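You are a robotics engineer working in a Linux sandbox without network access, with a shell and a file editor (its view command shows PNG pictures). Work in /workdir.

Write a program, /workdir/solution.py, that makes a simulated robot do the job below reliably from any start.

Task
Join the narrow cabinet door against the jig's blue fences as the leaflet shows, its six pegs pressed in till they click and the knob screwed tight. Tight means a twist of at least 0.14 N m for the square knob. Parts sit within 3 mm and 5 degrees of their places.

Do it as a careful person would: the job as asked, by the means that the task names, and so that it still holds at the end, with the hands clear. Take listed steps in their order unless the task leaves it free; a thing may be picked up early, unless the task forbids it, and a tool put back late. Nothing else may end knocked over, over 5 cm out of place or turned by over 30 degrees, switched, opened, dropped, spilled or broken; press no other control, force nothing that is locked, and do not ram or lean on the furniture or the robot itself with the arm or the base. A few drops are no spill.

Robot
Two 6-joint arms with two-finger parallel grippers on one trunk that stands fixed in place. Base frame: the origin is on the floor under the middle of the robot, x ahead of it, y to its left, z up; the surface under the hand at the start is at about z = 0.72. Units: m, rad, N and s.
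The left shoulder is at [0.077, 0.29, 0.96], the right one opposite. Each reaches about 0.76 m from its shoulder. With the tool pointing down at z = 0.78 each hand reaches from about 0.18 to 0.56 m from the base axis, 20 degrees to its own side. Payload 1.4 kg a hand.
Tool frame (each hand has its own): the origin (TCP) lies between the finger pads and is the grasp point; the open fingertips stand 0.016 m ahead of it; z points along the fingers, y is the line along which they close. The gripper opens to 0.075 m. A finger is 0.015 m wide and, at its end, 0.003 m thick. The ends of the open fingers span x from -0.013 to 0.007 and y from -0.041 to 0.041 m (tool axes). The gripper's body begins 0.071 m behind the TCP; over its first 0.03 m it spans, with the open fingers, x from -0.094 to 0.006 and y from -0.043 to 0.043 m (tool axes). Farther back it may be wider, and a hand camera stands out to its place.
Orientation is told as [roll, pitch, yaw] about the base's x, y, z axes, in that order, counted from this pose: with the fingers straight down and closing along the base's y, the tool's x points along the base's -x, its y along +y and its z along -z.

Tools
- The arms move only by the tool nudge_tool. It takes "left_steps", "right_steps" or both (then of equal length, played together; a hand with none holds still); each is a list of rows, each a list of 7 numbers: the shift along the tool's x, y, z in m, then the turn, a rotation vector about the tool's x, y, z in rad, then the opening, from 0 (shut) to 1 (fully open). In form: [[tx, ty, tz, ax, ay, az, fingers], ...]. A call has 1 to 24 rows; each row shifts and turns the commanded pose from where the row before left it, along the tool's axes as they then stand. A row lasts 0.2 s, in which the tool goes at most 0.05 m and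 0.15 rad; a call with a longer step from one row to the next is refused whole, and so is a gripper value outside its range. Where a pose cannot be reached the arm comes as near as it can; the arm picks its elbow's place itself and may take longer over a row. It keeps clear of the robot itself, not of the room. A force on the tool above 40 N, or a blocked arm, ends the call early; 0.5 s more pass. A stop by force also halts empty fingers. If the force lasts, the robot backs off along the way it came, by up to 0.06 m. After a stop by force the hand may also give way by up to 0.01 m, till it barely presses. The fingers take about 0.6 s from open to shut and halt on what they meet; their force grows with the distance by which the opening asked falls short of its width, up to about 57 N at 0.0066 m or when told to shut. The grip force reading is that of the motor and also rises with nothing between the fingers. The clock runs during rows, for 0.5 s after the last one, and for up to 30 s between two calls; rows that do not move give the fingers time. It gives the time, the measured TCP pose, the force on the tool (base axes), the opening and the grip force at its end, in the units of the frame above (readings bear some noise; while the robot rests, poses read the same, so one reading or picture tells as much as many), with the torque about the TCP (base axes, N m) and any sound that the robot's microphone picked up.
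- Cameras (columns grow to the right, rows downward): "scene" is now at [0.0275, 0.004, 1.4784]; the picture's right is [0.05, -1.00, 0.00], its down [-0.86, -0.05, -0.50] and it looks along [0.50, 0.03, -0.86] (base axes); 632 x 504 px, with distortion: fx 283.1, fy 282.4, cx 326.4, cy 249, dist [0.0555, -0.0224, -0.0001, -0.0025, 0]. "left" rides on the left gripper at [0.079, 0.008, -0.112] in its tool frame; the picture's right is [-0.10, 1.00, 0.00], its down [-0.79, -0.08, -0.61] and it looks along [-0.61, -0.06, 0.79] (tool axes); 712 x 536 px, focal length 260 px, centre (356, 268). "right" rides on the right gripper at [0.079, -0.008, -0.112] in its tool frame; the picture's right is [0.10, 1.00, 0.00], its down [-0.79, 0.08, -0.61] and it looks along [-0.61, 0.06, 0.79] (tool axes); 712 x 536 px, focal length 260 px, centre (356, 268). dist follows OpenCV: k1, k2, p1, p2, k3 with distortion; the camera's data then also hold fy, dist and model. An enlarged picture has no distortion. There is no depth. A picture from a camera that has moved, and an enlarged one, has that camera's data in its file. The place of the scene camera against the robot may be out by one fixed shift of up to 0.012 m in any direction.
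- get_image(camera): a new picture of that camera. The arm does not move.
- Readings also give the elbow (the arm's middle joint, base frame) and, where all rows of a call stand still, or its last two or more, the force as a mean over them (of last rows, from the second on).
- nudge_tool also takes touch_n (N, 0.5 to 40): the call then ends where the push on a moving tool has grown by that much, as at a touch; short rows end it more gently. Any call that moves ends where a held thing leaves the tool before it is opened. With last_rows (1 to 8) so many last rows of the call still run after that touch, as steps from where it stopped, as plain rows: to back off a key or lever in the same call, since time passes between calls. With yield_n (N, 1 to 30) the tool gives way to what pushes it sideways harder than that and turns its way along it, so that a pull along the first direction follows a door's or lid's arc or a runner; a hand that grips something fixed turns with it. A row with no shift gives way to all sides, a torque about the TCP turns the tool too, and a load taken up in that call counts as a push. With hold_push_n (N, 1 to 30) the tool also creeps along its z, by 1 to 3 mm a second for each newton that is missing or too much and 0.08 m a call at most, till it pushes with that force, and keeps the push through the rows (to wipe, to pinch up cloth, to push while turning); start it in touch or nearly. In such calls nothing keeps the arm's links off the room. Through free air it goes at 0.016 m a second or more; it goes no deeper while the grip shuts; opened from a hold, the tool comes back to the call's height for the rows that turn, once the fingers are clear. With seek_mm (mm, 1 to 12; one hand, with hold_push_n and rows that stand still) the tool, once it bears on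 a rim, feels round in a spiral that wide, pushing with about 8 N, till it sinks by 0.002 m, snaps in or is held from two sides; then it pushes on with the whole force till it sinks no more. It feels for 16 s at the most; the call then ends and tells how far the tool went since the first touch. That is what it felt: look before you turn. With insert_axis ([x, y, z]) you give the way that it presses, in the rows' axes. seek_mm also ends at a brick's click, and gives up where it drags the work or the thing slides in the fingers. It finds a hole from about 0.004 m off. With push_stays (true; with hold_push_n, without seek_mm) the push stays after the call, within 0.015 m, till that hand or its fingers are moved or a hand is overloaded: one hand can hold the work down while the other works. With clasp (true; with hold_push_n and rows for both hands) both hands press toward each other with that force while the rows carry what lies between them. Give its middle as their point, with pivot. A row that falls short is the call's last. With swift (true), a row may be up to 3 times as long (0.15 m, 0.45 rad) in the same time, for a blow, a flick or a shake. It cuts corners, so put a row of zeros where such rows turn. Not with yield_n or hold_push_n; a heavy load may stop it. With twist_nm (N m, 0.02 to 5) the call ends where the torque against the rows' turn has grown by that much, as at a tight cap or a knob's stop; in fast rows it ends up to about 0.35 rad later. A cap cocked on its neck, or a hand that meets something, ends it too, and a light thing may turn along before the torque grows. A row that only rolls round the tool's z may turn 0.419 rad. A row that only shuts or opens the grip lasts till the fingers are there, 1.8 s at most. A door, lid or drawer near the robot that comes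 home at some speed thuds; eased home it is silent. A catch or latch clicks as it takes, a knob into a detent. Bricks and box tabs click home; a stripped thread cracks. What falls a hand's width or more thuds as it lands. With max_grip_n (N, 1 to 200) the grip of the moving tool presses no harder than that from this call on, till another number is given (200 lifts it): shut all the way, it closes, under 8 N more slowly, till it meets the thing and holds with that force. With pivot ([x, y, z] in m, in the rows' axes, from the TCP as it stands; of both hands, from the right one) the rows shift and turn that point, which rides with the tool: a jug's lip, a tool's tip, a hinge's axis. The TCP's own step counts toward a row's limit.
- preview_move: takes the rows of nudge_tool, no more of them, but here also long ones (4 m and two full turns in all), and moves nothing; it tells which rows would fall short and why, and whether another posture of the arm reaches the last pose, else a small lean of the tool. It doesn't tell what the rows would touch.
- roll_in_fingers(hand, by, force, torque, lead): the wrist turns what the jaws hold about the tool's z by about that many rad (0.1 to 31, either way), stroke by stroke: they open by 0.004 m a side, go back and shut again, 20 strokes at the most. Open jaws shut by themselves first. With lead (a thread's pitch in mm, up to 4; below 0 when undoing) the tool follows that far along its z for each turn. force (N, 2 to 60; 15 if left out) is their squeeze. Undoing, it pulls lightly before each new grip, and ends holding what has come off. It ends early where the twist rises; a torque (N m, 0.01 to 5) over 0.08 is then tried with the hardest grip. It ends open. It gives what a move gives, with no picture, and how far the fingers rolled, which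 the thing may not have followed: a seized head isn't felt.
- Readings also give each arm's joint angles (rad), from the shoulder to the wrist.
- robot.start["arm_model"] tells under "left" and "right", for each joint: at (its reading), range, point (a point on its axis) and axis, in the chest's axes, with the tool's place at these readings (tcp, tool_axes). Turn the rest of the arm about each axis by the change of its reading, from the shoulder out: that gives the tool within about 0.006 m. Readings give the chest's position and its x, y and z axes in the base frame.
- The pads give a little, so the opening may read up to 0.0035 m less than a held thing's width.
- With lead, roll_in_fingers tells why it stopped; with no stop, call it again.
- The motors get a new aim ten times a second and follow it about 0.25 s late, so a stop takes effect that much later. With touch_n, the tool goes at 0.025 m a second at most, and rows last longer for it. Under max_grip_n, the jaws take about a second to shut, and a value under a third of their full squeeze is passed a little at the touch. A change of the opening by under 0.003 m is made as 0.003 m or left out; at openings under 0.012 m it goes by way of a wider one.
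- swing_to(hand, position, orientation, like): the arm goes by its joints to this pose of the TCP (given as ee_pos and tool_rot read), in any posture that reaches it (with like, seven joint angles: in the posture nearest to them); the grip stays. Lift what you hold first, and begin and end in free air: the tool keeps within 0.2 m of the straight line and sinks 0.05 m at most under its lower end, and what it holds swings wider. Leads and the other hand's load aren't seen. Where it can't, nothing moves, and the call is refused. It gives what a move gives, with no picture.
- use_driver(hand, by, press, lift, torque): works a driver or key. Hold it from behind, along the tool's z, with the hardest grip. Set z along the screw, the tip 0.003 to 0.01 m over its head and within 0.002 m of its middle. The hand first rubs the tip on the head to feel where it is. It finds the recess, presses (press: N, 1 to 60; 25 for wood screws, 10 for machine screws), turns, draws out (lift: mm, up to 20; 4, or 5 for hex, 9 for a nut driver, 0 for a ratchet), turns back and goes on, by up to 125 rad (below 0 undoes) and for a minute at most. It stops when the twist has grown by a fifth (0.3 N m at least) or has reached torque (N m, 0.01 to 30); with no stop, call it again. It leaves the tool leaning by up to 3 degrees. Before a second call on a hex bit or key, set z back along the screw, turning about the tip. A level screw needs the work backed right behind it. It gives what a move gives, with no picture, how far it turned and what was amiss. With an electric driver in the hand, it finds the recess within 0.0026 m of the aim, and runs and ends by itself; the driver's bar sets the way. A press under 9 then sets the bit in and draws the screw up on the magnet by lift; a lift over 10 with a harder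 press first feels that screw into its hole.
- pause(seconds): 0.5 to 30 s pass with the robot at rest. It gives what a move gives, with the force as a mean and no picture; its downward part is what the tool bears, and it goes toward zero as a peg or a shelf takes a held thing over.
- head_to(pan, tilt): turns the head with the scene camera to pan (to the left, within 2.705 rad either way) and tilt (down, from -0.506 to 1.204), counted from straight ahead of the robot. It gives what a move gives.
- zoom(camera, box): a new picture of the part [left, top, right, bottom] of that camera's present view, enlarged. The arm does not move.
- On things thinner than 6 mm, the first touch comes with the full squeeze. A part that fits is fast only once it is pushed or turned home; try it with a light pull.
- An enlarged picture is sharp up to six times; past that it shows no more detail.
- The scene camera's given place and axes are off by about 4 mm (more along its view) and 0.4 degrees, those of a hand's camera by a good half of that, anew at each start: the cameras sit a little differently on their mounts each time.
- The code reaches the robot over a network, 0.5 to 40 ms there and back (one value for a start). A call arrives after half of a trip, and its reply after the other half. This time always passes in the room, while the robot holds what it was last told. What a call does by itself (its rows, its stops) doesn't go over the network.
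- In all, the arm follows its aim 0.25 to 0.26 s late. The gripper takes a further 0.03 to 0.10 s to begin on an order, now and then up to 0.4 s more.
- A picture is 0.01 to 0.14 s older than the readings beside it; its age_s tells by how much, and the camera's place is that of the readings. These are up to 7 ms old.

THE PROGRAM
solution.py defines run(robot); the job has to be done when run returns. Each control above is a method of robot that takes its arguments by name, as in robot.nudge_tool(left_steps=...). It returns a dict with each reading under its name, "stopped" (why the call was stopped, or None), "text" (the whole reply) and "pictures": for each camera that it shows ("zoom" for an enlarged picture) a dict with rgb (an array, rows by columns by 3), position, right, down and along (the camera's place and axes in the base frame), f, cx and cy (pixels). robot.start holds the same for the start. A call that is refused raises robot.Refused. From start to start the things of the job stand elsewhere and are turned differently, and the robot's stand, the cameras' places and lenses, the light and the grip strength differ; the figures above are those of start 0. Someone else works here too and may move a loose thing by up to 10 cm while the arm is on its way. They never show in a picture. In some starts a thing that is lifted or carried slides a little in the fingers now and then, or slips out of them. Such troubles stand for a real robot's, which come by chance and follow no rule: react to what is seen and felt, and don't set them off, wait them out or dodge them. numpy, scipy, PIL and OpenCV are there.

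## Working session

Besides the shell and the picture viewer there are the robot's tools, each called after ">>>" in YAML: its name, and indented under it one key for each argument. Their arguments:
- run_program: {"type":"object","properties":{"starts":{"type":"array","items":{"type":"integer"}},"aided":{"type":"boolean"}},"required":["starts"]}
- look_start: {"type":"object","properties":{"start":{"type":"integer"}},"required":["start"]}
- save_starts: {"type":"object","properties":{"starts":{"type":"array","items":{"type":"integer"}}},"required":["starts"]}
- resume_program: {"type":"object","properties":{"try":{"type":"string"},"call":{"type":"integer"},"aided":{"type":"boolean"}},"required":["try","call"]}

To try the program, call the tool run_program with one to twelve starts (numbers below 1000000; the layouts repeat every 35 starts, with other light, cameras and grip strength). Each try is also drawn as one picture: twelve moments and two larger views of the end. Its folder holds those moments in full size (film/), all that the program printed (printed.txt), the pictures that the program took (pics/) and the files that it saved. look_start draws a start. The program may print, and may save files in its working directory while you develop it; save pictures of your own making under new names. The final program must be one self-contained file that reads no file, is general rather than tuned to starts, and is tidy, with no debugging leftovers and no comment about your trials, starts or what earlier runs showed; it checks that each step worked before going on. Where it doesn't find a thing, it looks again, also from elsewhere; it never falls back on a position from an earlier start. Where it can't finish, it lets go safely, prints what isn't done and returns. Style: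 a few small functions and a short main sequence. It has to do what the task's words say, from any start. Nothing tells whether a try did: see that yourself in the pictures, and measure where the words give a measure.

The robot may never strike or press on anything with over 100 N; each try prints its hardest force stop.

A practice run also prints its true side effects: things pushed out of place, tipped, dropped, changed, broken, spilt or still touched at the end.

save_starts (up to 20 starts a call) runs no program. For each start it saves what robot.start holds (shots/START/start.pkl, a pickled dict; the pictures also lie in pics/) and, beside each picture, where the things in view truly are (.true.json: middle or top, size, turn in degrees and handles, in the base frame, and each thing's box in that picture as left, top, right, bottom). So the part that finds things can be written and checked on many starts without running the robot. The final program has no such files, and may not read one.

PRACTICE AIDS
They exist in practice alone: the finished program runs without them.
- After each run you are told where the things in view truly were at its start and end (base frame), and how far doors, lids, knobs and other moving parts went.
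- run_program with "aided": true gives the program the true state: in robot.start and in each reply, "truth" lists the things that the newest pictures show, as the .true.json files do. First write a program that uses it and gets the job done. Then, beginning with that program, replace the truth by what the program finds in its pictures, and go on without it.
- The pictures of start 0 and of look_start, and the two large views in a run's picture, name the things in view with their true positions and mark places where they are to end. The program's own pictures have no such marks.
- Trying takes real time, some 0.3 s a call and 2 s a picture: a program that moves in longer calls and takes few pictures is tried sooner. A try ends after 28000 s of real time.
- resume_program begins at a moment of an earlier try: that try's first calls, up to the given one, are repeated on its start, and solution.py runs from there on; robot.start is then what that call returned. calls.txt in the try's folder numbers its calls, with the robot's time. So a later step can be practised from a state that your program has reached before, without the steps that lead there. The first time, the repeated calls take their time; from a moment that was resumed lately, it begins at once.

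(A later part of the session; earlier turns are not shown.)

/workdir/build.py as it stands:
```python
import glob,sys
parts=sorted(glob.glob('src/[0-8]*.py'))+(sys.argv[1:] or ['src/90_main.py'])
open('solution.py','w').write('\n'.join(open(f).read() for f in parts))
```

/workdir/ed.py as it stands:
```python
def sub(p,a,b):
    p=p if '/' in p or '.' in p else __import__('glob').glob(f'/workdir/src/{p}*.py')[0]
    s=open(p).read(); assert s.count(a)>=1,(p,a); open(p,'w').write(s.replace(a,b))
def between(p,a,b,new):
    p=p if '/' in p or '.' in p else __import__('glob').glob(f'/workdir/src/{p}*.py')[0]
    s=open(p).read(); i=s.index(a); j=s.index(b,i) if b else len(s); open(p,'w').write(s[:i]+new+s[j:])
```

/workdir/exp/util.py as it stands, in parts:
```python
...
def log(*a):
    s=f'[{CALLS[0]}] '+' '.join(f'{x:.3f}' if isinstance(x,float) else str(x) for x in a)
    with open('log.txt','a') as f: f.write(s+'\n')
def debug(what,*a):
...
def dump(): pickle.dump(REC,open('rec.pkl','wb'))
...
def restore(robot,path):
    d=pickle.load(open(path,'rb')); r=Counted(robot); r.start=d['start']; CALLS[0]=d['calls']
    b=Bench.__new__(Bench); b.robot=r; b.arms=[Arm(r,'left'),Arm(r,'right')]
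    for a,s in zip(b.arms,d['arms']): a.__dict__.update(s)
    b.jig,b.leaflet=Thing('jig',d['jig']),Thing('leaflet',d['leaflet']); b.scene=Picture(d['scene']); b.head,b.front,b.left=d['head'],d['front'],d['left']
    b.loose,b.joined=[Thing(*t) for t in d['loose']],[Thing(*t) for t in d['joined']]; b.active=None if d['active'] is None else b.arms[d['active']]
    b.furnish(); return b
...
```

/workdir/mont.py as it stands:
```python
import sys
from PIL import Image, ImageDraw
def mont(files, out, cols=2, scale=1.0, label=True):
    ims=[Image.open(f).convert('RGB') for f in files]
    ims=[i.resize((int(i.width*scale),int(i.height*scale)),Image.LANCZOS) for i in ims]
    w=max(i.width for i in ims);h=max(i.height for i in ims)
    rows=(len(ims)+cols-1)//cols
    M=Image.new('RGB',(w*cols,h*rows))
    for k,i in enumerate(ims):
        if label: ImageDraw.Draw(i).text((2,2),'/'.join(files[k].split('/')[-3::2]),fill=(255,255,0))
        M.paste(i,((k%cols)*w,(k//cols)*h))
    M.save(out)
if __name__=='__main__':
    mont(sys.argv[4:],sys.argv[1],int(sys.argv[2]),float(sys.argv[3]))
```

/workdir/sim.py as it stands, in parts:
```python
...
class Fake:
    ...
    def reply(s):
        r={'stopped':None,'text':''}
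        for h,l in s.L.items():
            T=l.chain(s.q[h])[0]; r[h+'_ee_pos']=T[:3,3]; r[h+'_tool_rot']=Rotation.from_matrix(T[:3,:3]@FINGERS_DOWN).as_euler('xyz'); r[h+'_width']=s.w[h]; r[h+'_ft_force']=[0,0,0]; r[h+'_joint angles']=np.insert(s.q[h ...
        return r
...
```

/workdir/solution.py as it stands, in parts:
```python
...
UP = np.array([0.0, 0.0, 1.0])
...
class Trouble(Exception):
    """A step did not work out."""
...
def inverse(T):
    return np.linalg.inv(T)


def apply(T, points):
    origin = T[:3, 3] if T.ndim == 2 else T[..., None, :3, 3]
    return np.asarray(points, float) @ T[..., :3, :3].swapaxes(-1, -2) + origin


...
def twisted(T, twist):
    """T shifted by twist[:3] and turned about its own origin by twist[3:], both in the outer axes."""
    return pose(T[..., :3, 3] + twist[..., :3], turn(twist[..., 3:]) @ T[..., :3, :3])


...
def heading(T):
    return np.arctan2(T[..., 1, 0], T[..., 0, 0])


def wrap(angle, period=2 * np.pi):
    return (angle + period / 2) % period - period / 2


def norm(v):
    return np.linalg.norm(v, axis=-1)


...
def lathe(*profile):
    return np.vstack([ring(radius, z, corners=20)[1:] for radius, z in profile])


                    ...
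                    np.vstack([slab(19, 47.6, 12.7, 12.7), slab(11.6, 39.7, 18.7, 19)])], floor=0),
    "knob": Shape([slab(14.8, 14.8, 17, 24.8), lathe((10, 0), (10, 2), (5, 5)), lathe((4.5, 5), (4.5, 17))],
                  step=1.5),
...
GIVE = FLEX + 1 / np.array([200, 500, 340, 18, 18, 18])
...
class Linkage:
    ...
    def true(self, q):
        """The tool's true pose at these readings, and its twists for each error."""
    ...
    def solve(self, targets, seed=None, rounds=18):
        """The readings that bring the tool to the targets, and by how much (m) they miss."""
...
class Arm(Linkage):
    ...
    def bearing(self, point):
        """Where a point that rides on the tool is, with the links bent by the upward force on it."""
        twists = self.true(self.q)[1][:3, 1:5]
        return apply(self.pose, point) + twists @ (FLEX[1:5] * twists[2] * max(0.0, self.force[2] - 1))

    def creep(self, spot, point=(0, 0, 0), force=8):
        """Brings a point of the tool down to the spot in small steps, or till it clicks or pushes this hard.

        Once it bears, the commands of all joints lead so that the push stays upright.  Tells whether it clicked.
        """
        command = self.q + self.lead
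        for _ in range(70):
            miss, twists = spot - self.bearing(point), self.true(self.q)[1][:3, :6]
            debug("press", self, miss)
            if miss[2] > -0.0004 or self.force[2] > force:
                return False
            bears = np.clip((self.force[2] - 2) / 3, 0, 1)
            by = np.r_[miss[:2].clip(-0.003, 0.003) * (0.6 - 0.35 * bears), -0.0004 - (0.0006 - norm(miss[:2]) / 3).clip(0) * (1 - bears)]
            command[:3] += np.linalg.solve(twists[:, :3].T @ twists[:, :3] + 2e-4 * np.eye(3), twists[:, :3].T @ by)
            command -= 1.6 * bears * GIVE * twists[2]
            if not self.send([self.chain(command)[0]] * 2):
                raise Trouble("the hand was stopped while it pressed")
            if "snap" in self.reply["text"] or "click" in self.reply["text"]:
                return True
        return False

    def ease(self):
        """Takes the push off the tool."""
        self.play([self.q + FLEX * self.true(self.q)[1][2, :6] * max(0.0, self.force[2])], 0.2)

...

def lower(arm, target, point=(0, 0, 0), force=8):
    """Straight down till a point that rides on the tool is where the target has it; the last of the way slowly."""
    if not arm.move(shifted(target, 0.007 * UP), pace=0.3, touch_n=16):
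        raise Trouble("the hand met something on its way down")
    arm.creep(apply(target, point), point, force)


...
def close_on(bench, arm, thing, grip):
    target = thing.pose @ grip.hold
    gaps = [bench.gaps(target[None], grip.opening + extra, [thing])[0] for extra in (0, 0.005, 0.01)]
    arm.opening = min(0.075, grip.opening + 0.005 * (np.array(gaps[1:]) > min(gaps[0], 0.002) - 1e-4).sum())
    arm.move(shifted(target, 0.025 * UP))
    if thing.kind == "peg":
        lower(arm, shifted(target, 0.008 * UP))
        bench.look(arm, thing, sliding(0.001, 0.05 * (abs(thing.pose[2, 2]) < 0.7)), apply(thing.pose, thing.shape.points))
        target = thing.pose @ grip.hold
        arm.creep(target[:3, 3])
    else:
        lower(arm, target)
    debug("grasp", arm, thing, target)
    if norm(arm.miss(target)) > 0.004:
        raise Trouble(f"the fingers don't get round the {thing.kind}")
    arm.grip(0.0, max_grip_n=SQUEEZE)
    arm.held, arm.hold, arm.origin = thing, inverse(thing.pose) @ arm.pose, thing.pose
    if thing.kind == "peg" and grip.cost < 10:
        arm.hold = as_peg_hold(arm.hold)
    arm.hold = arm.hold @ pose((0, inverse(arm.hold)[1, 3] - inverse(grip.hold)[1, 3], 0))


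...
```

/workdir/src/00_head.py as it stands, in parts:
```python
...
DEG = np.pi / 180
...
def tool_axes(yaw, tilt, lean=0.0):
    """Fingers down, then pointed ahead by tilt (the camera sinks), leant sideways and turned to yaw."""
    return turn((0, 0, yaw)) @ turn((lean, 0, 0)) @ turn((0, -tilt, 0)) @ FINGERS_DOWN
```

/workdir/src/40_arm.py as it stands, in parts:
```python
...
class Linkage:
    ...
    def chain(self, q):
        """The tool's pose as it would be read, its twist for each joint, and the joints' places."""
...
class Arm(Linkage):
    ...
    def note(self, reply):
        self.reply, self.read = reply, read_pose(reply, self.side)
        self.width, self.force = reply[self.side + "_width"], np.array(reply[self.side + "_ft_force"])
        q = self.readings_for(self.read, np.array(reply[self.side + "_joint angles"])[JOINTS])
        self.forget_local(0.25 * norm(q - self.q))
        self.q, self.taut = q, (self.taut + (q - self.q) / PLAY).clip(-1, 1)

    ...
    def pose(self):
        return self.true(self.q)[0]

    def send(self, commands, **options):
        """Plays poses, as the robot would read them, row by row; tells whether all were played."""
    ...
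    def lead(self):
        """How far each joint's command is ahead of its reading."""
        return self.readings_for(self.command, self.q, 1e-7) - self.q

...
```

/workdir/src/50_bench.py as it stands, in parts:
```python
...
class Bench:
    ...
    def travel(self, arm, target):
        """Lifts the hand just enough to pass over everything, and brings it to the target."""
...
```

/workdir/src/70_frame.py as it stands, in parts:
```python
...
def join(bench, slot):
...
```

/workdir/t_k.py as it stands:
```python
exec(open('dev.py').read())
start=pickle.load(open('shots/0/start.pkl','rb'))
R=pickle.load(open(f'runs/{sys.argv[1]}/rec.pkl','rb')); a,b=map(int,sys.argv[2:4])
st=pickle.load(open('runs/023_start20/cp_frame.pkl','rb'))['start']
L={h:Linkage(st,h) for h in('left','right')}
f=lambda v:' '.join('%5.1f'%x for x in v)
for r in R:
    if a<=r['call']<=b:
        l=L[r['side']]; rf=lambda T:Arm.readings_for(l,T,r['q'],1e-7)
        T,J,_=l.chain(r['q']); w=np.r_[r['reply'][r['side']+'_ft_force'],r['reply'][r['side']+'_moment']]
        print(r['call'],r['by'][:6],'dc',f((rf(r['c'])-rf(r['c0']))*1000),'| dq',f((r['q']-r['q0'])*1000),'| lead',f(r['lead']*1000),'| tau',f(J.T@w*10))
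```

View /workdir/runs/029_start20/film.png

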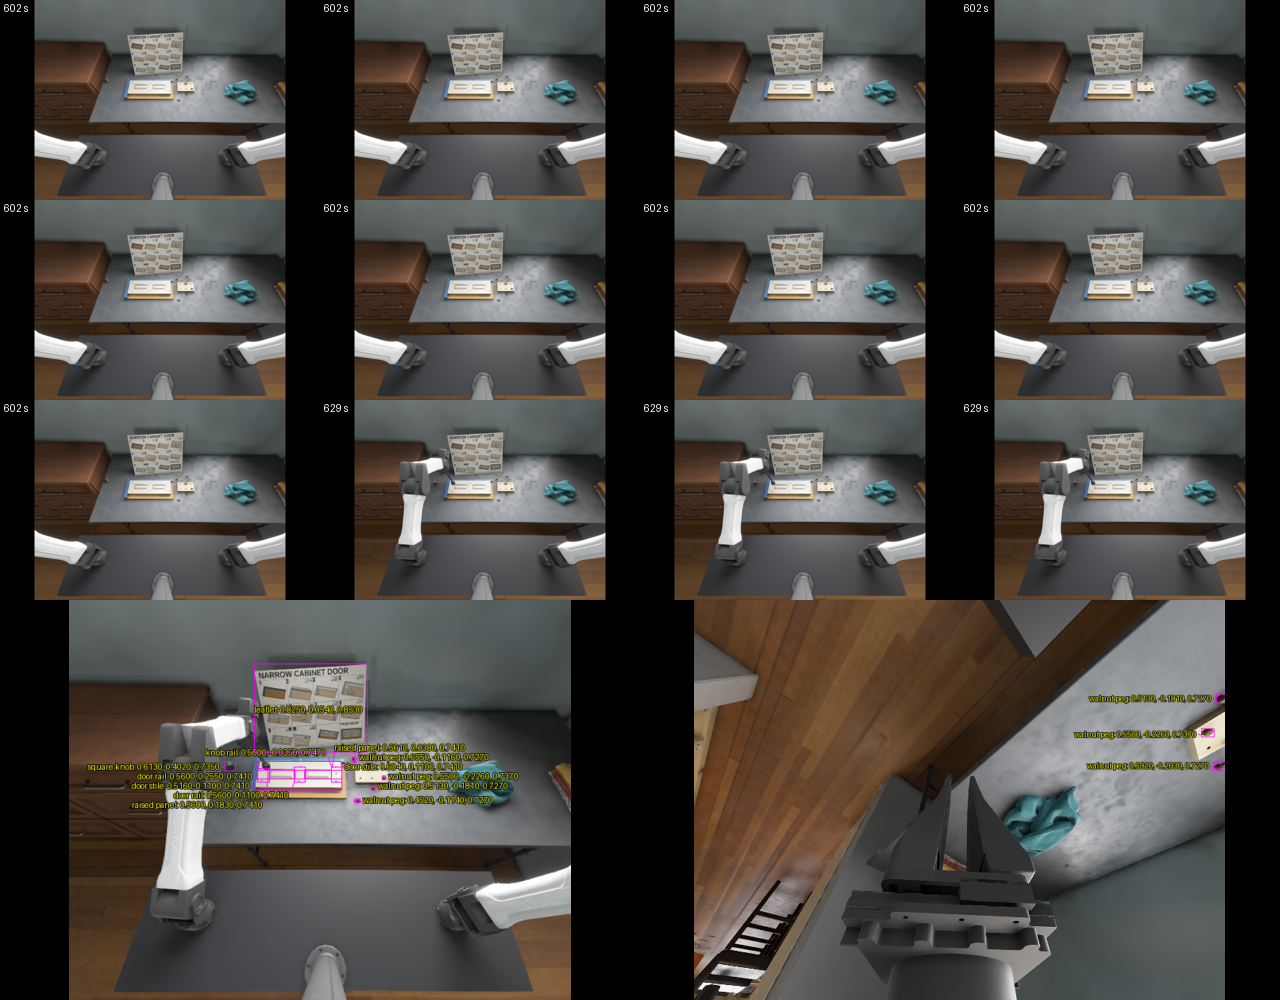

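```bash
cd /workdir; python t_k.py 029_start20 448 459 | cut -c1-190; python t_k.py 028_start20 462 480 | cut -c1-190; python mont.py /tmp/m.png 2 1 runs/029_start20/o001_look.jpg runs/029_start20/o002_hold.jpg
```

```text
448 follow dc  -9.0  21.7  45.7 -87.1 -35.5 -49.7 | dq  -7.3  26.1  39.8 -84.4 -18.1 -37.4 | lead  -2.0   8.2  -8.9   0.1  -9.0  -7.6 | tau   3.5  -4.5  -2.5  -0.6  -0.0   0.1
449 follow dc   0.1  35.0  -7.2 -38.5   0.1   3.3 | dq  -0.3  41.1 -21.1 -28.5  -0.6  -1.4 | lead  -1.6   2.1   5.0  -9.9  -8.3  -2.8 | tau  -1.7  -0.9   3.2   3.5   1.5  -0.5
450 lower dc  -0.3  -2.2   5.1   0.0  -0.0  -0.0 | dq   0.1  -3.4  22.6 -15.5   0.8  -1.6 | lead  -1.9   3.3 -12.4   5.6  -9.1  -1.2 | tau   6.5  -6.4  -7.1  -4.4  -1.5   0.7
451 lower dc  -0.2   3.9  -5.0  -0.0   0.0   0.0 | dq  -0.4  -0.2   1.2  -3.2  -2.2  -0.4 | lead  -1.7   7.4 -18.5   8.7  -6.9  -0.9 | tau   3.3   1.9   2.4   1.8  -0.8  -0.5
452 lower dc  -0.2   3.6  -4.0  -0.0  -0.0  -0.0 | dq   0.5   2.1 -11.2   0.3   2.1   1.0 | lead  -2.4   8.9 -11.3   8.4  -9.0  -1.8 | tau  -4.3  -5.4  -0.8   1.3   2.3  -0.5
453 lower dc  -0.2  -2.9   6.4  -0.0   0.0   0.0 | dq  -1.6   7.2 -16.3   7.6  -1.5  -0.1 | lead  -1.0  -1.3  11.3   0.9  -7.5  -1.7 | tau  -1.9  -0.8   3.3   3.5   1.9  -0.6
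454 lower dc   0.6  -5.2  10.4  -0.0  -0.0  -0.0 | dq  -0.1  -1.3  15.8   1.0  -1.8  -0.0 | lead  -0.3  -5.2   5.9  -0.1  -5.7  -1.7 | tau   9.8  -5.5  -5.9  -3.4  -2.2   0.4
455 lower dc   0.3   3.2  -3.2   0.0   0.0   0.0 | dq   0.8   0.4   1.9  -0.1  -0.9  -0.2 | lead  -0.8  -2.4   0.9   0.0  -4.7  -1.5 | tau   0.9  -5.3  -6.0  -3.7  -0.6   0.4
456 lower dc   0.0   3.8  -4.7  -0.0   0.0   0.0 | dq  -0.7   0.3   0.7  -1.5  -0.4  -0.8 | lead  -0.1   1.1  -4.6   1.5  -4.3  -0.7 | tau   0.2   0.2   2.1   2.0   0.8  -0.4
457 lower dc   0.1   3.8  -4.6  -0.0  -0.0  -0.0 | dq   1.7   1.3 -10.1   1.4   1.7   1.3 | lead  -1.6   3.7   1.0   0.2  -6.1  -2.0 | tau   0.4   0.1   0.2   0.1  -0.1   0.1
458 lower dc  -0.2  -0.8   3.2  -0.0   0.0   0.0 | dq   0.0   0.2  -0.0  -0.2   0.0   0.0 | lead  -1.8   2.6   4.1   0.4  -6.1  -2.0 | tau  -6.9   0.6   3.2   2.9   2.7  -0.7
459 lower dc  -0.2  -0.8   3.2   0.0  -0.0   0.0 | dq  -1.1  -2.6  18.3  -3.2  -1.3  -1.9 | lead  -0.8   4.4 -11.0   3.5  -4.8  -0.1 | tau   7.3  -1.3  -3.8  -3.0  -2.4   0.8
462 follow dc  -3.3  -0.6  40.4 -59.4  -9.7 -19.3 | dq  -1.5  -1.5  47.8 -46.2   0.5  -5.5 | lead  -2.2  -4.3   5.1 -15.7  -3.9 -12.7 | tau   1.6  -1.4  -5.5  -5.1  -0.4   0.1
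463 insert dc  -0.5   6.1  -7.5  -0.0  -0.0   0.0 | dq  -0.5   0.9  -5.8  -3.2   0.9  -1.1 | lead  -2.2   0.9   3.4 -12.5  -4.8 -11.5 | tau   0.3  -4.9  -4.9  -2.8  -0.3   0.4
464 insert dc  -0.3   1.9  -0.2  -0.0   0.0  -0.0 | dq  -0.8   1.4  -1.8   1.5  -1.5  -2.3 | lead  -1.8   1.4   5.0 -14.0  -3.3  -9.2 | tau   4.5  -1.0   0.1   0.7  -1.2   0.6
465 insert dc  -0.1   1.9  -0.1   0.0   0.0  -0.0 | dq  -0.2   1.6   5.1  -4.7  -0.1  -0.2 | lead  -1.6   1.6  -0.2  -9.3  -3.3  -8.9 | tau   3.0   2.7   2.0   0.9  -0.5   0.3
466 insert dc   0.1   2.8  -1.9  -0.0   0.0  -0.0 | dq  -0.8  -1.9   7.2  -7.3  -0.5  -0.6 | lead  -0.8   6.4  -9.3  -2.0  -2.8  -8.3 | tau  -1.0  -5.8  -4.5  -1.9   0.3   0.1
467 insert dc   0.5   3.3  -2.6  -0.0  -0.0  -0.0 | dq   0.6   0.8   0.1  -0.9   0.3   0.5 | lead  -0.9   8.9 -12.0  -1.1  -3.1  -8.8 | tau   3.4   2.9   7.6   6.8  -0.9   0.3
468 insert dc   0.4   3.0  -2.2  -0.0  -0.0  -0.0 | dq   0.3   1.8  -1.1  -0.7   0.1   0.2 | lead  -0.8  10.1 -13.1  -0.4  -3.2  -9.0 | tau   6.1   3.1   6.1   5.0  -1.8   0.5
469 insert dc   0.3   2.6  -1.4  -0.0   0.0   0.0 | dq  -0.4  10.5 -19.9   0.5  -0.6  -1.8 | lead  -0.1   2.2   5.3  -0.8  -2.6  -7.3 | tau   2.6   2.8   7.5   6.7  -0.4   0.4
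470 insert dc   0.0  -3.3   8.8   0.0   0.0   0.0 | dq   0.1  -1.6  18.7  -1.1   1.7  -0.3 | lead  -0.2   0.5  -4.6   0.3  -4.3  -7.0 | tau   5.3  -3.9  -4.9  -3.3  -1.3   0.6
473 insert dc   1.0   4.5  -4.8  -0.0  -0.0   0.0 | dq  -0.2  -0.7   2.6  -1.8  -2.1  -0.2 | lead   0.9   5.8 -11.9   2.1  -2.2  -6.8 | tau   1.5  -5.6  -6.3  -4.1  -0.3   0.4
474 insert dc   0.8   5.1  -5.7  -0.0  -0.0  -0.0 | dq   0.3   1.9  -3.7   1.7   2.2   0.2 | lead   1.5   8.9 -14.0   0.4  -4.3  -7.1 | tau  -5.4   6.7   7.5   4.9   1.8  -0.1
475 insert dc   0.9   4.3  -4.4  -0.0  -0.0  -0.0 | dq   0.9   5.6  -8.7   0.1  -0.7  -0.9 | lead   1.5   7.6  -9.6   0.3  -3.6  -6.2 | tau  -0.4  -1.6   4.3   5.4   0.2   0.0
476 insert dc   0.7   1.3   0.8  -0.0   0.0   0.0 | dq   1.5   2.2  -5.4  -2.8   0.0   0.6 | lead   0.7   6.7  -3.4   3.1  -3.6  -6.7 | tau   2.4   0.2   4.9   5.1  -0.6   0.1
477 insert dc   0.4  -2.1   6.8   0.0   0.0  -0.0 | dq  -1.1   3.0   3.9   4.2  -1.7  -0.4 | lead   2.2   1.6  -0.5  -1.1  -2.0  -6.3 | tau   1.7   2.3   5.8   5.1  -0.6   0.4
478 insert dc   0.5   2.6  -1.5  -0.0   0.0  -0.0 | dq   0.6  -0.3   1.8  -1.5  -0.2  -0.3 | lead   2.1   4.5  -3.8   0.4  -1.8  -6.0 | tau  -3.3   0.0   1.8   2.0   1.0  -0.2
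479 insert dc   0.3   2.9  -2.0  -0.0  -0.0  -0.0 | dq   1.2   1.1  -0.5   1.3   0.7   1.0 | lead   1.3   6.3  -5.4  -0.9  -2.5  -7.0 | tau   6.9   6.0  10.5   8.5  -1.8   0.8
480 insert dc   0.1   3.6  -3.2  -0.0  -0.0  -0.0 | dq   0.3   4.7  -4.7   0.0   0.2   0.3 | lead   1.1   5.3  -3.9  -1.0  -2.7  -7.3 | tau   0.4  -1.1   4.8   5.7   0.1   0.2
```

View /tmp/m.png

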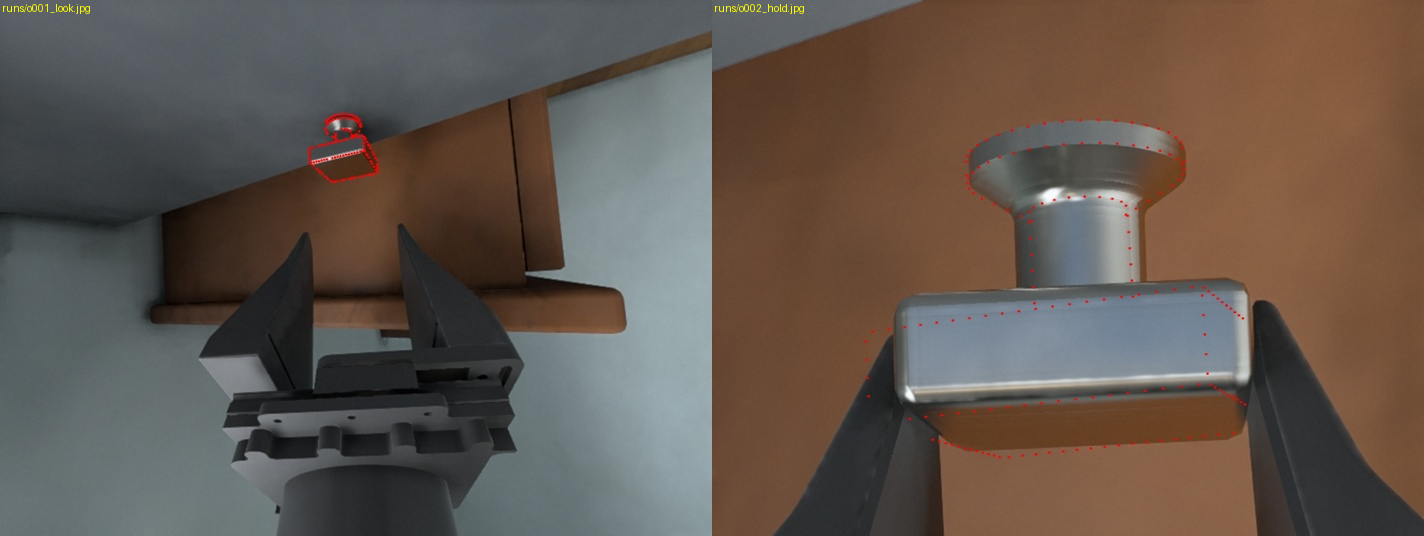

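```bash
cd /workdir; cat > exp/e11.py <<'EOF'
def run(robot):
    try:
        b=restore(robot,'/workdir/runs/023_start20/cp_frame.pkl'); arm=b.arms[0]
        b.travel(arm,pose((0.64,0.47,0.80),tool_axes(0.3,50*DEG)))
        f=lambda v:' '.join('%5.1f'%x for x in v)
        def step(d,rows,tag):
            q0=arm.q; c=arm.q+arm.lead; c1=c+np.array(d)/1000
            arm.send([arm.chain(c1)[0]]*rows)
            log(tag,f(d[1:4]),'| dq',f((arm.q-q0)[1:4]*1000),'| lead',f(arm.lead[1:4]*1000),'| raw',f(np.array(arm.reply['left_joint angles'])[[1,3,4]]*1000),'F',arm.force,arm.reply['time'])
        for k in range(8): step([0]*6,2,'zero')
        for s in (1,-1):
            for k in range(10): step([0,0,3*s,0,0,0],2,'j3')
            for k in range(4): step([0]*6,2,'zero')
        for k in range(10): step([0,0,3,0,0,0],1,'j3/1')
        for k in range(10): step([0,0,-3,0,0,0],10,'j3/10')
        for k in range(3):
            q0=arm.q; arm.note(robot.pause(seconds=3)); log('pause',f((arm.q-q0)[1:4]*1000))
    except Exception as e:
        log(traceback.format_exc()); print('FAILED',repr(e))
    dump()
EOF
python build.py exp/util.py exp/e11.py
```

```text
(no output)
```

>>> resume_program:
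  try: "023_start20"
  call: 445

```text
start 20: the program ran to its end; ended at 602 s after 0 calls; force stops 0; side effects: none; picture: runs/030_start20/film.png
truly, at the start (base frame, m): door stile middle [0.412, 0.113, 0.729], turned -91.0 degrees; door stile middle [0.339, 0.1, 0.729], turned 94.0 degrees; door rail middle [0.525, 0.454, 0.729], turned -93.0 degrees; door rail middle [0.659, 0.377, 0.729], turned 144.0 degrees; knob rail middle [0.407, 0.398, 0.735], turned -125.0 degrees; raised panel middle [0.566, -0.322, 0.729], turned 42.0 degrees; raised panel middle [0.428, -0.269, 0.729], turned -43.0 degrees; walnut peg middle [0.452, -0.114, 0.727], turned -171.0 degrees; walnut peg middle [0.513, -0.181, 0.727], turned 109.0 degrees; walnut peg middle [0.55, -0.226, 0.737], turned -90.0 degrees; walnut peg middle [0.655, -0.116, 0.727], turned -154.0 degrees; walnut peg middle [0.6, -0.18, 0.737], turned -90.0 degrees; walnut peg middle [0.692, -0.203, 0.727], turned 99.0 degrees; square knob middle [0.646, 0.479, 0.732], turned -8.0 degrees; peg holder middle [0.575, -0.18, 0.729], turned -90.0 degrees
truly, at the end (base frame, m): door stile middle [0.604, 0.11, 0.741], turned -90.0 degrees; door stile middle [0.516, 0.11, 0.741], turned 90.0 degrees; door rail middle [0.56, 0.11, 0.741], turned -90.0 degrees; door rail middle [0.56, 0.255, 0.741], turned 90.0 degrees; knob rail middle [0.56, -0.035, 0.747], turned -90.0 degrees; raised panel middle [0.561, 0.038, 0.741], turned 90.0 degrees; raised panel middle [0.56, 0.183, 0.741], turned -90.0 degrees; walnut peg middle [0.452, -0.114, 0.727], turned -171.0 degrees; walnut peg middle [0.513, -0.181, 0.727], turned 109.0 degrees; walnut peg middle [0.55, -0.226, 0.737],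 turned -90.0 degrees; walnut peg middle [0.655, -0.116, 0.727], turned -154.0 degrees; walnut peg middle [0.692, -0.203, 0.727], turned 99.0 degrees; square knob middle [0.646, 0.479, 0.732], turned -8.0 degrees
FAILED Trouble('there is no free way')
```

```bash
cd /workdir; cat runs/030_start20/log.txt
```

```text
[445] Traceback (most recent call last):
  File "solution.py", line 1756, in run
    b.travel(arm,pose((0.64,0.47,0.80),tool_axes(0.3,50*DEG)))
    ~~~~~~~~^^^^^^^^^^^^^^^^^^^^^^^^^^^^^^^^^^^^^^^^^^^^^^^^^^
  File "solution.py", line 1055, in travel
    raise Trouble("there is no free way")
<run_path>.Trouble: there is no free way
```

```bash
cd /workdir; sed -i 's/pose((0.64,0.47,0.80),tool_axes(0.3,50\*DEG))/pose((0.66,0.33,0.80),tool_axes(0.05,48*DEG))/' exp/e11.py; python build.py exp/util.py exp/e11.py
```

```text
(no output)
```

>>> resume_program:
  try: "023_start20"
  call: 445

```text
start 20: the program ran to its end; ended at 683 s after 60 calls; force stops 0; side effects: none; picture: runs/031_start20/film.png
truly, at the start (base frame, m): door stile middle [0.412, 0.113, 0.729], turned -91.0 degrees; door stile middle [0.339, 0.1, 0.729], turned 94.0 degrees; door rail middle [0.525, 0.454, 0.729], turned -93.0 degrees; door rail middle [0.659, 0.377, 0.729], turned 144.0 degrees; knob rail middle [0.407, 0.398, 0.735], turned -125.0 degrees; raised panel middle [0.566, -0.322, 0.729], turned 42.0 degrees; raised panel middle [0.428, -0.269, 0.729], turned -43.0 degrees; walnut peg middle [0.452, -0.114, 0.727], turned -171.0 degrees; walnut peg middle [0.513, -0.181, 0.727], turned 109.0 degrees; walnut peg middle [0.55, -0.226, 0.737], turned -90.0 degrees; walnut peg middle [0.655, -0.116, 0.727], turned -154.0 degrees; walnut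 peg middle [0.6, -0.18, 0.737], turned -90.0 degrees; walnut peg middle [0.692, -0.203, 0.727], turned 99.0 degrees; square knob middle [0.646, 0.479, 0.732], turned -8.0 degrees; peg holder middle [0.575, -0.18, 0.729], turned -90.0 degrees
truly, at the end (base frame, m): door stile middle [0.604, 0.11, 0.741], turned -90.0 degrees; door stile middle [0.516, 0.11, 0.741], turned 90.0 degrees; door rail middle [0.56, 0.11, 0.741], turned -90.0 degrees; door rail middle [0.56, 0.255, 0.741], turned 90.0 degrees; knob rail middle [0.56, -0.035, 0.747], turned -90.0 degrees; raised panel middle [0.561, 0.038, 0.741], turned 90.0 degrees; raised panel middle [0.56, 0.183, 0.741], turned -90.0 degrees; walnut peg middle [0.452, -0.114, 0.727], turned -171.0 degrees; walnut peg middle [0.513, -0.181, 0.727], turned 109.0 degrees; walnut peg middle [0.55, -0.226, 0.737], turned -90.0 degrees; walnut peg middle [0.655, -0.116, 0.727], turned -154.0 degrees; walnut peg middle [0.692, -0.203, 0.727], turned 99.0 degrees; square knob middle [0.646, 0.479, 0.732], turned -8.0 degrees; leaflet middle [0.825, 0.054, 0.853], turned -83.0 degrees
```

```bash
cd /workdir; cat runs/031_start20/log.txt
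```

```text
[447] zero   0.0   0.0   0.0 | dq   0.2  -0.0  -2.2 | lead   6.6  -6.3  -5.0 | raw 927.0 1412.0 -35.0 F [-0.3  0.3  0.4] 607.900
[448] zero   0.0   0.0   0.0 | dq   0.1   0.8  -0.9 | lead   6.5  -7.1  -4.2 | raw 927.0 1412.0 -35.0 F [0.2 0.2 1.3] 608.800
[449] zero   0.0   0.0   0.0 | dq  -0.1   0.7  -0.6 | lead   6.7  -7.9  -3.6 | raw 927.0 1412.0 -35.0 F [ 0.8 -0.6  0.2] 609.700
[450] zero   0.0   0.0   0.0 | dq   0.2   0.1  -0.3 | lead   6.5  -7.9  -3.3 | raw 927.0 1412.0 -35.0 F [0.3 0.7 0.7] 610.600
[451] zero   0.0   0.0   0.0 | dq  -0.1   0.7  -0.6 | lead   6.6  -8.7  -2.7 | raw 927.0 1412.0 -37.0 F [-0.7 -1.1  1.4] 611.600
[452] zero   0.0   0.0   0.0 | dq  -0.1   0.7  -0.6 | lead   6.7  -9.4  -2.1 | raw 927.0 1412.0 -37.0 F [-0.1  0.5  0.9] 612.500
[453] zero   0.0   0.0   0.0 | dq   0.9  -2.7   3.7 | lead   5.8  -6.7  -5.8 | raw 927.0 1412.0 -37.0 F [-1.3 -0.3  1.2] 613.400
[454] zero   0.0   0.0   0.0 | dq   0.0  -0.0   0.0 | lead   5.8  -6.7  -5.8 | raw 927.0 1412.0 -37.0 F [-0.3  0.3 -0.2] 614.300
[455] j3   0.0   3.0   0.0 | dq  -0.1   2.0  -3.8 | lead   5.9  -5.7  -2.0 | raw 929.0 1414.0 -38.0 F [ 0.3 -0.2  1.2] 615.200
[456] j3   0.0   3.0   0.0 | dq   1.1  -1.3   0.2 | lead   4.8  -1.4  -2.2 | raw 929.0 1414.0 -38.0 F [ 0.2 -0.6  0.2] 616.100
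[457] j3   0.0   3.0   0.0 | dq  -0.5   8.0  -1.5 | lead   5.3  -6.4  -0.7 | raw 927.0 1421.0 -38.0 F [-0.3  0.8  0.5] 617.100
[458] j3   0.0   3.0   0.0 | dq   0.8  -1.2   1.4 | lead   4.5  -2.2  -2.1 | raw 929.0 1421.0 -38.0 F [0.4 0.4 0.2] 618.000
[459] j3   0.0   3.0   0.0 | dq  -1.3   8.2  -1.9 | lead   5.8  -7.4  -0.2 | raw 929.0 1426.0 -40.0 F [0.4 0.4 0.7] 618.900
[460] j3   0.0   3.0   0.0 | dq   0.3   0.8  -1.1 | lead   5.5  -5.2   0.9 | raw 929.0 1426.0 -38.0 F [ 0.  -0.2  0.1] 619.800
[461] j3   0.0   3.0   0.0 | dq   0.0   7.7  -0.8 | lead   5.5 -10.0   1.7 | raw 929.0 1435.0 -40.0 F [0.5 0.1 0.5] 620.700
[462] j3   0.0   3.0   0.0 | dq   1.2  -5.0   2.8 | lead   4.2  -1.9  -1.1 | raw 929.0 1431.0 -40.0 F [-3.  -0.1  1.3] 621.700
[463] j3   0.0   3.0   0.0 | dq  -1.8   6.2  -1.4 | lead   6.0  -5.1   0.3 | raw 929.0 1435.0 -40.0 F [ 1.2 -0.1  0.7] 622.600
[464] j3   0.0   3.0   0.0 | dq   1.7   1.7   0.7 | lead   4.3  -3.8  -0.4 | raw 929.0 1438.0 -40.0 F [-1.6  0.1  0.4] 623.500
[465] zero   0.0   0.0   0.0 | dq   0.3  -0.7   0.3 | lead   4.0  -3.1  -0.7 | raw 929.0 1438.0 -40.0 F [-2.5  0.7  0.3] 624.400
[466] zero   0.0   0.0   0.0 | dq   0.1  -0.7   0.6 | lead   3.8  -2.4  -1.3 | raw 929.0 1438.0 -40.0 F [-1.7  0.4  0.3] 625.300
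[467] zero   0.0   0.0   0.0 | dq   0.0   0.0   0.0 | lead   3.8  -2.4  -1.3 | raw 929.0 1438.0 -40.0 F [-2.2  0.1  0.7] 626.200
[468] zero   0.0   0.0   0.0 | dq   0.3  -0.7   0.3 | lead   3.5  -1.7  -1.7 | raw 930.0 1436.0 -40.0 F [-3.4 -0.4 -0.8] 627.200
[469] j3   0.0  -3.0   0.0 | dq   1.5  -8.9   0.3 | lead   2.0   4.2  -1.9 | raw 930.0 1428.0 -40.0 F [-2.5 -0.7  0.6] 628.100
[470] j3   0.0  -3.0   0.0 | dq  -1.1   6.6  -2.5 | lead   3.1  -5.4   0.5 | raw 930.0 1435.0 -40.0 F [0.2 0.  0.6] 629.000
[471] j3   0.0  -3.0   0.0 | dq   0.2  -3.8   0.6 | lead   2.9  -4.6  -0.1 | raw 930.0 1429.0 -40.0 F [-1.  -0.5  0.2] 629.900
[472] j3   0.0  -3.0   0.0 | dq   0.8  -9.5  -0.3 | lead   2.1   1.9   0.2 | raw 932.0 1421.0 -40.0 F [-3.2  0.3  0.5] 630.800
[473] j3   0.0  -3.0   0.0 | dq  -0.5  -0.8   1.2 | lead   2.6  -0.3  -1.0 | raw 930.0 1421.0 -40.0 F [ 0.2  0.  -0.4] 631.800
[474] j3   0.0  -3.0   0.0 | dq   0.0   0.0   0.0 | lead   2.6  -3.3  -1.0 | raw 930.0 1421.0 -40.0 F [-0.6  0.2  0.3] 632.700
[475] j3   0.0  -3.0   0.0 | dq  -0.1  -4.3  -2.6 | lead   2.7  -2.1   1.6 | raw 932.0 1414.0 -40.0 F [-0.4 -0.1  0.3] 633.600
[476] j3   0.0  -3.0   0.0 | dq   1.3  -8.8   0.5 | lead   1.4   3.7   1.1 | raw 932.0 1407.0 -40.0 F [-2.8 -0.1  1.6] 634.500
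[477] j3   0.0  -3.0   0.0 | dq  -0.8   4.1   1.6 | lead   2.2  -3.4  -0.6 | raw 930.0 1412.0 -40.0 F [-0.1  0.5  0. ] 635.400
[478] j3   0.0  -3.0   0.0 | dq   0.5  -4.7  -0.8 | lead   1.8  -1.7   0.2 | raw 932.0 1407.0 -40.0 F [-2.3 -0.6  1. ] 636.400
[479] zero   0.0   0.0   0.0 | dq   0.0  -0.0   0.0 | lead   1.7  -1.7   0.2 | raw 932.0 1405.0 -40.0 F [-1.7 -1.4 -0.1] 637.300
[480] zero   0.0   0.0   0.0 | dq   0.1  -0.7   0.6 | lead   1.6  -1.0  -0.4 | raw 932.0 1405.0 -40.0 F [-1.   0.4  0.5] 638.200
[481] zero   0.0   0.0   0.0 | dq   0.4  -0.7   0.3 | lead   1.2  -0.3  -0.7 | raw 932.0 1405.0 -40.0 F [-1.8 -0.5 -0.1] 639.100
[482] zero   0.0   0.0   0.0 | dq  -0.2  -0.0   0.3 | lead   1.5  -0.2  -1.0 | raw 932.0 1405.0 -40.0 F [-1.6  0.1 -0.1] 640.000
[483] j3/1   0.0   3.0   0.0 | dq  -0.7   3.6  -0.8 | lead   2.2  -0.8  -0.2 | raw 930.0 1408.0 -40.0 F [ 0.5  0.  -0.6] 640.800
[484] j3/1   0.0   3.0   0.0 | dq   0.1   6.0   0.9 | lead   2.0  -3.8  -1.0 | raw 930.0 1415.0 -40.0 F [-0.6 -0.9 -0.1] 641.500
[485] j3/1   0.0   3.0   0.0 | dq   0.3   1.2  -1.5 | lead   1.7  -2.0   0.5 | raw 932.0 1415.0 -40.0 F [ 0.6 -0.2  0.1] 642.200
[486] j3/1   0.0   3.0   0.0 | dq   0.4   1.7   0.8 | lead   1.3  -0.8  -0.3 | raw 932.0 1417.0 -40.0 F [0.7 0.4 0. ] 642.900
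[487] j3/1   0.0   3.0   0.0 | dq  -0.5   6.8  -1.2 | lead   1.8  -4.5   0.9 | raw 932.0 1424.0 -40.0 F [-0.1  0.7  1.1] 643.600
[488] j3/1   0.0   3.0   0.0 | dq  -0.0   1.5  -1.4 | lead   1.8  -3.0   2.4 | raw 932.0 1424.0 -40.0 F [ 0.6 -0.1  0.6] 644.300
[489] j3/1   0.0   3.0   0.0 | dq  -0.0   4.8   1.2 | lead   1.9  -4.8   1.2 | raw 932.0 1429.0 -40.0 F [ 0.3 -0.5  0.1] 645.100
[490] j3/1   0.0   3.0   0.0 | dq  -0.4   4.3  -0.9 | lead   2.3  -6.2   2.0 | raw 932.0 1433.0 -40.0 F [ 0.  -0.1 -0.5] 645.800
[491] j3/1   0.0   3.0   0.0 | dq   1.0  -0.4   3.5 | lead   1.3  -2.7  -1.5 | raw 932.0 1436.0 -40.0 F [0.9 0.3 0.1] 646.500
[492] j3/1   0.0   3.0   0.0 | dq  -0.1   0.7  -0.6 | lead   1.4  -0.5  -0.9 | raw 932.0 1436.0 -40.0 F [-0.2  0.2  0.9] 647.200
[493] j3/10   0.0  -3.0   0.0 | dq  -0.6  -0.3  -3.1 | lead   2.0  -3.2   2.2 | raw 932.0 1433.0 -40.0 F [-1.9 -0.5  0.6] 649.700
[494] j3/10   0.0  -3.0   0.0 | dq   1.1  -6.6   0.4 | lead   1.0   0.5   1.8 | raw 932.0 1428.0 -40.0 F [ 0.8  0.2 -0.6] 652.200
[495] j3/10   0.0  -3.0   0.0 | dq   0.2  -2.3   2.1 | lead   0.7  -0.3  -0.3 | raw 932.0 1426.0 -40.0 F [-1.3  0.1  0.4] 654.800
[496] j3/10   0.0  -3.0   0.0 | dq   0.4  -7.0   1.7 | lead   0.4   3.8  -2.0 | raw 932.0 1421.0 -40.0 F [ 0.2 -0.4  0.3] 657.300
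[497] j3/10   0.0  -3.0   0.0 | dq  -0.2   1.4  -3.1 | lead   0.6  -0.6   1.1 | raw 934.0 1419.0 -40.0 F [-1.2 -0.7 -0.1] 659.800
[498] j3/10   0.0  -3.0   0.0 | dq   0.5  -7.8   2.2 | lead   0.1   4.2  -1.1 | raw 934.0 1412.0 -40.0 F [-1.2 -0.8  0. ] 662.300
[499] j3/10   0.0  -3.0   0.0 | dq   1.0  -5.2   0.2 | lead  -0.9   6.4  -1.3 | raw 934.0 1408.0 -40.0 F [-1.5 -0.6  0.4] 664.800
[500] j3/10   0.0  -3.0   0.0 | dq  -2.1   7.4  -3.3 | lead   1.2  -4.0   2.0 | raw 932.0 1412.0 -40.0 F [ 0.   0.1 -0.1] 667.400
[501] j3/10   0.0  -3.0   0.0 | dq   1.1  -7.5   1.5 | lead   0.1   0.5   0.6 | raw 934.0 1405.0 -40.0 F [-2.1 -0.9  0.5] 669.900
[502] j3/10   0.0  -3.0   0.0 | dq   1.0  -6.7   2.6 | lead  -0.9   4.2  -2.0 | raw 934.0 1401.0 -40.0 F [-1.9  0.1  0.3] 672.400
[502] pause  -0.4   2.0  -4.5
[502] pause   0.1  -0.7   0.6
[502] pause   0.1  -0.8   0.6
```

```bash
cd /workdir; cat > exp/e11.py <<'EOF'
def run(robot):
    try:
        b=restore(robot,'/workdir/runs/023_start20/cp_frame.pkl'); arm=b.arms[0]
        b.travel(arm,pose((0.68,0.33,0.80),tool_axes(0.05,48*DEG)))
        f=lambda v:' '.join('%5.1f'%x for x in v)
        C=[arm.q+arm.lead]
        def seq(j,steps,rows=2,ramp=False):
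            out=[];oth=[]
            for d in steps:
                q0=arm.q; c=C[0]; C[0]=c+np.eye(6)[j]*d/1000
                arm.send([arm.chain(c+(C[0]-c)*(min(1,(k+1)/(rows-1)) if ramp else 1))[0] for k in range(rows)])
                out.append((C[0]-arm.q)[j]*1000); oth.append((arm.q-q0)[2]*1000)
            log('j',j+1,steps[0],'rows',rows,'lead',f(out)); 
            if j!=2: log('      elbow moved   ',f(oth))
        seq(1,[2]*10+[-2]*12); seq(3,[4]*10+[-4]*12); seq(0,[1]*7+[-1]*9); seq(4,[4]*8+[-4]*10)
        seq(2,[3]*8+[-3]*8); seq(2,[3]*8+[-3]*8,8,True); seq(2,[12]*4+[-12]*4+[12,-12]*4,5,True); seq(2,[1]*12+[-1]*12,1)
    except Exception as e:
        log(traceback.format_exc()); print('FAILED',repr(e))
    dump()
EOF
python build.py exp/util.py exp/e11.py
```

```text
(no output)
```

>>> resume_program:
  try: "023_start20"
  call: 445

```text
start 20: the program ran to its end; ended at 769 s after 151 calls; force stops 0; side effects: none; picture: runs/032_start20/film.png
truly, at the start (base frame, m): door stile middle [0.412, 0.113, 0.729], turned -91.0 degrees; door stile middle [0.339, 0.1, 0.729], turned 94.0 degrees; door rail middle [0.525, 0.454, 0.729], turned -93.0 degrees; door rail middle [0.659, 0.377, 0.729], turned 144.0 degrees; knob rail middle [0.407, 0.398, 0.735], turned -125.0 degrees; raised panel middle [0.566, -0.322, 0.729], turned 42.0 degrees; raised panel middle [0.428, -0.269, 0.729], turned -43.0 degrees; walnut peg middle [0.452, -0.114, 0.727], turned -171.0 degrees; walnut peg middle [0.513, -0.181, 0.727], turned 109.0 degrees; walnut peg middle [0.55, -0.226, 0.737], turned -90.0 degrees; walnut peg middle [0.655, -0.116, 0.727], turned -154.0 degrees; walnut peg middle [0.6, -0.18, 0.737], turned -90.0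 degrees; walnut peg middle [0.692, -0.203, 0.727], turned 99.0 degrees; square knob middle [0.646, 0.479, 0.732], turned -8.0 degrees; peg holder middle [0.575, -0.18, 0.729], turned -90.0 degrees
truly, at the end (base frame, m): door stile middle [0.604, 0.11, 0.741], turned -90.0 degrees; door stile middle [0.516, 0.11, 0.741], turned 90.0 degrees; door rail middle [0.56, 0.11, 0.741], turned -90.0 degrees; door rail middle [0.56, 0.255, 0.741], turned 90.0 degrees; knob rail middle [0.56, -0.035, 0.747], turned -90.0 degrees; raised panel middle [0.561, 0.038, 0.741], turned 90.0 degrees; raised panel middle [0.56, 0.183, 0.741], turned -90.0 degrees; walnut peg middle [0.452, -0.114, 0.727], turned -171.0 degrees; walnut peg middle [0.513, -0.181, 0.727], turned 109.0 degrees; walnut peg middle [0.55, -0.226, 0.737], turned -90.0 degrees; walnut peg middle [0.655, -0.116, 0.727], turned -154.0 degrees; walnut peg middle [0.692, -0.203, 0.727], turned 99.0 degrees; square knob middle [0.646, 0.479, 0.732], turned -8.0 degrees; leaflet middle [0.825, 0.054, 0.853], turned -83.0 degrees
```

```bash
cd /workdir; cat runs/032_start20/log.txt
```

```text
[468] j 2 2 rows 2 lead   4.4   2.2  -0.7   1.0   0.6   1.5   2.5   1.4   2.1   2.7   0.9  -0.7  -3.3  -3.7  -4.1  -6.6  -9.4 -10.5 -12.3 -10.8 -11.8 -13.1
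[468]       elbow moved     -0.3  -2.2  -6.4  -0.8   2.3  -1.3   1.1  -3.7   2.2   0.4  -0.9  -0.1  -6.4   5.1   9.8  -4.3  -3.3  -6.2  -3.8   0.1   4.1  -1.2
[490] j 4 4 rows 2 lead   3.6   4.2   8.5  12.5   4.2   9.0   9.5  12.3  11.3  12.3   3.0  -2.9  -7.8  -8.8 -10.3 -12.1 -18.7 -19.3 -21.3  -6.7 -10.5 -17.8
[490]       elbow moved      0.7   6.7   4.6   0.0  -4.4   1.6   3.1  -0.2   0.1   3.4  -4.5  -1.6  -0.9  -0.7   1.4   0.7  -5.9  -1.2  -0.1   9.1  -1.0 -10.6
[506] j 1 1 rows 2 lead   0.3  -0.3   0.7   0.1   1.1   0.6   0.6   0.0  -1.0   0.1  -0.7   0.0  -0.8  -1.4  -0.5  -1.5
[506]       elbow moved      2.4   1.1  -0.1  -1.2  -0.9  -2.3   0.4   0.7  -0.9   1.0  -0.8   0.3  -0.9  -0.6   2.7   0.9
[524] j 5 4 rows 2 lead   2.6   3.4   7.5   5.8   9.8   9.9  14.0   8.5   4.2   2.5  -1.5  -4.4  -2.0  -5.5  -2.6  -8.2  -1.1  -6.8
[524]       elbow moved      2.8   0.9  -0.8  -0.6  -0.7   0.5  -0.0  -5.5   0.9   5.3   0.0  -0.9  -0.2  -1.2  -0.7  -0.2  -0.8   1.9
[540] j 3 3 rows 2 lead   8.2   1.7  17.9  10.7  11.1   7.7  12.5  13.3   9.9  12.3  12.0   6.7   8.2  10.4   6.3  -2.6
[556] j 3 3 rows 8 lead  -3.4  -2.4  -0.1  -2.9   0.8   0.9  -3.5 -11.3  -4.6  -0.8   4.5  -1.3   3.4  10.8  -5.1   4.9
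[572] j 3 12 rows 5 lead   3.1  12.5   9.1   8.7  18.0   5.0   9.6   8.1   3.2  13.4   6.5   0.2   1.6   2.7   2.7   5.1
[596] j 3 1 rows 1 lead   6.9   4.2   4.4   5.3   8.6   1.4  -4.2  -3.2  -2.2  -2.6  -1.0   2.9  -3.2   3.9   3.7   5.2   9.4  13.2  13.6   7.6   6.5   5.5   4.3  10.3
```

```bash
cd /workdir
python - <<'EOF'
exec(open('ed.py').read())
between('40','    def creep(self','    def ease(self','''    def creep(self, spot, point=(0, 0, 0), force=8, tolerance=0.0005):
        """Brings a point of the tool down to the spot in small steps, or till it clicks or pushes this hard.

        Once it bears, the commands of all joints lead so that the push stays upright.  Tells whether it clicked.
        """
        command, level = self.q + self.lead, self.bearing(point)[2]
        for count in range(80):
            at, twists = self.bearing(point), self.true(self.q)[1][:3, :6]
            debug("press", self, spot - at)
            if norm(spot - at) < tolerance + 0.00003 * count or self.force[2] > force:
                return False
            bears = np.clip((self.force[2] - 2) / 3, 0, 1)
            level = np.clip(level + bears * (at[2] - level), at[2] - 0.004, at[2] + 0.004)
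            down = min(level - spot[2], 2.2 * tolerance if norm((spot - at)[:2]) < 2.2 * tolerance and bears < 0.5 else 0.0004)
            steps = np.linalg.solve(twists[:, :3].T @ twists[:, :3] + 2e-4 * np.eye(3), twists[:, :3].T)
            gains = 0.25 * bears + (1 - bears) * np.array([0.7, 0.6, 0.25])
            command[:3] += gains * (steps @ (np.r_[spot[:2], level] - at).clip(-0.004, 0.004)) - steps[:, 2] * down
            command, level = command - 1.6 * bears * GIVE * twists[2], level - down
            if not self.send([self.chain(command)[0]] * 2):
                raise Trouble("the hand was stopped on its way down")
            if "snap" in self.reply["text"] or "click" in self.reply["text"]:
                return True
        return False

''')
sub('10','lathe((10, 0), (10, 2), (5, 5)), lathe((4.5, 5), (4.5, 17))','lathe((10, 0), (10, 2.2), (5.7, 5.3)), lathe((5.7, 5.3), (5.7, 17))')
sub('60','def lower(arm, target, point=(0, 0, 0), force=8):','def lower(arm, target, point=(0, 0, 0), force=8, tolerance=0.001):')
sub('60','arm.creep(apply(target, point), point, force)','arm.creep(apply(target, point), point, force, tolerance)')
sub('60','''    arm.held, arm.hold, arm.origin = thing, inverse(thing.pose) @ arm.pose, thing.pose
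''','''    if thing.kind != "peg":
        thing.pose = twisted(thing.pose, np.r_[0, 0, 0, wrap(heading(arm.pose) - heading(thing.pose), np.pi / 2) * UP])
    arm.held, arm.hold, arm.origin = thing, inverse(thing.pose) @ arm.pose, thing.pose
''')
EOF
python build.py exp/util.py exp/e10.py; python -c "import ast;ast.parse(open('solution.py').read())"
```

```text
(no output)
```

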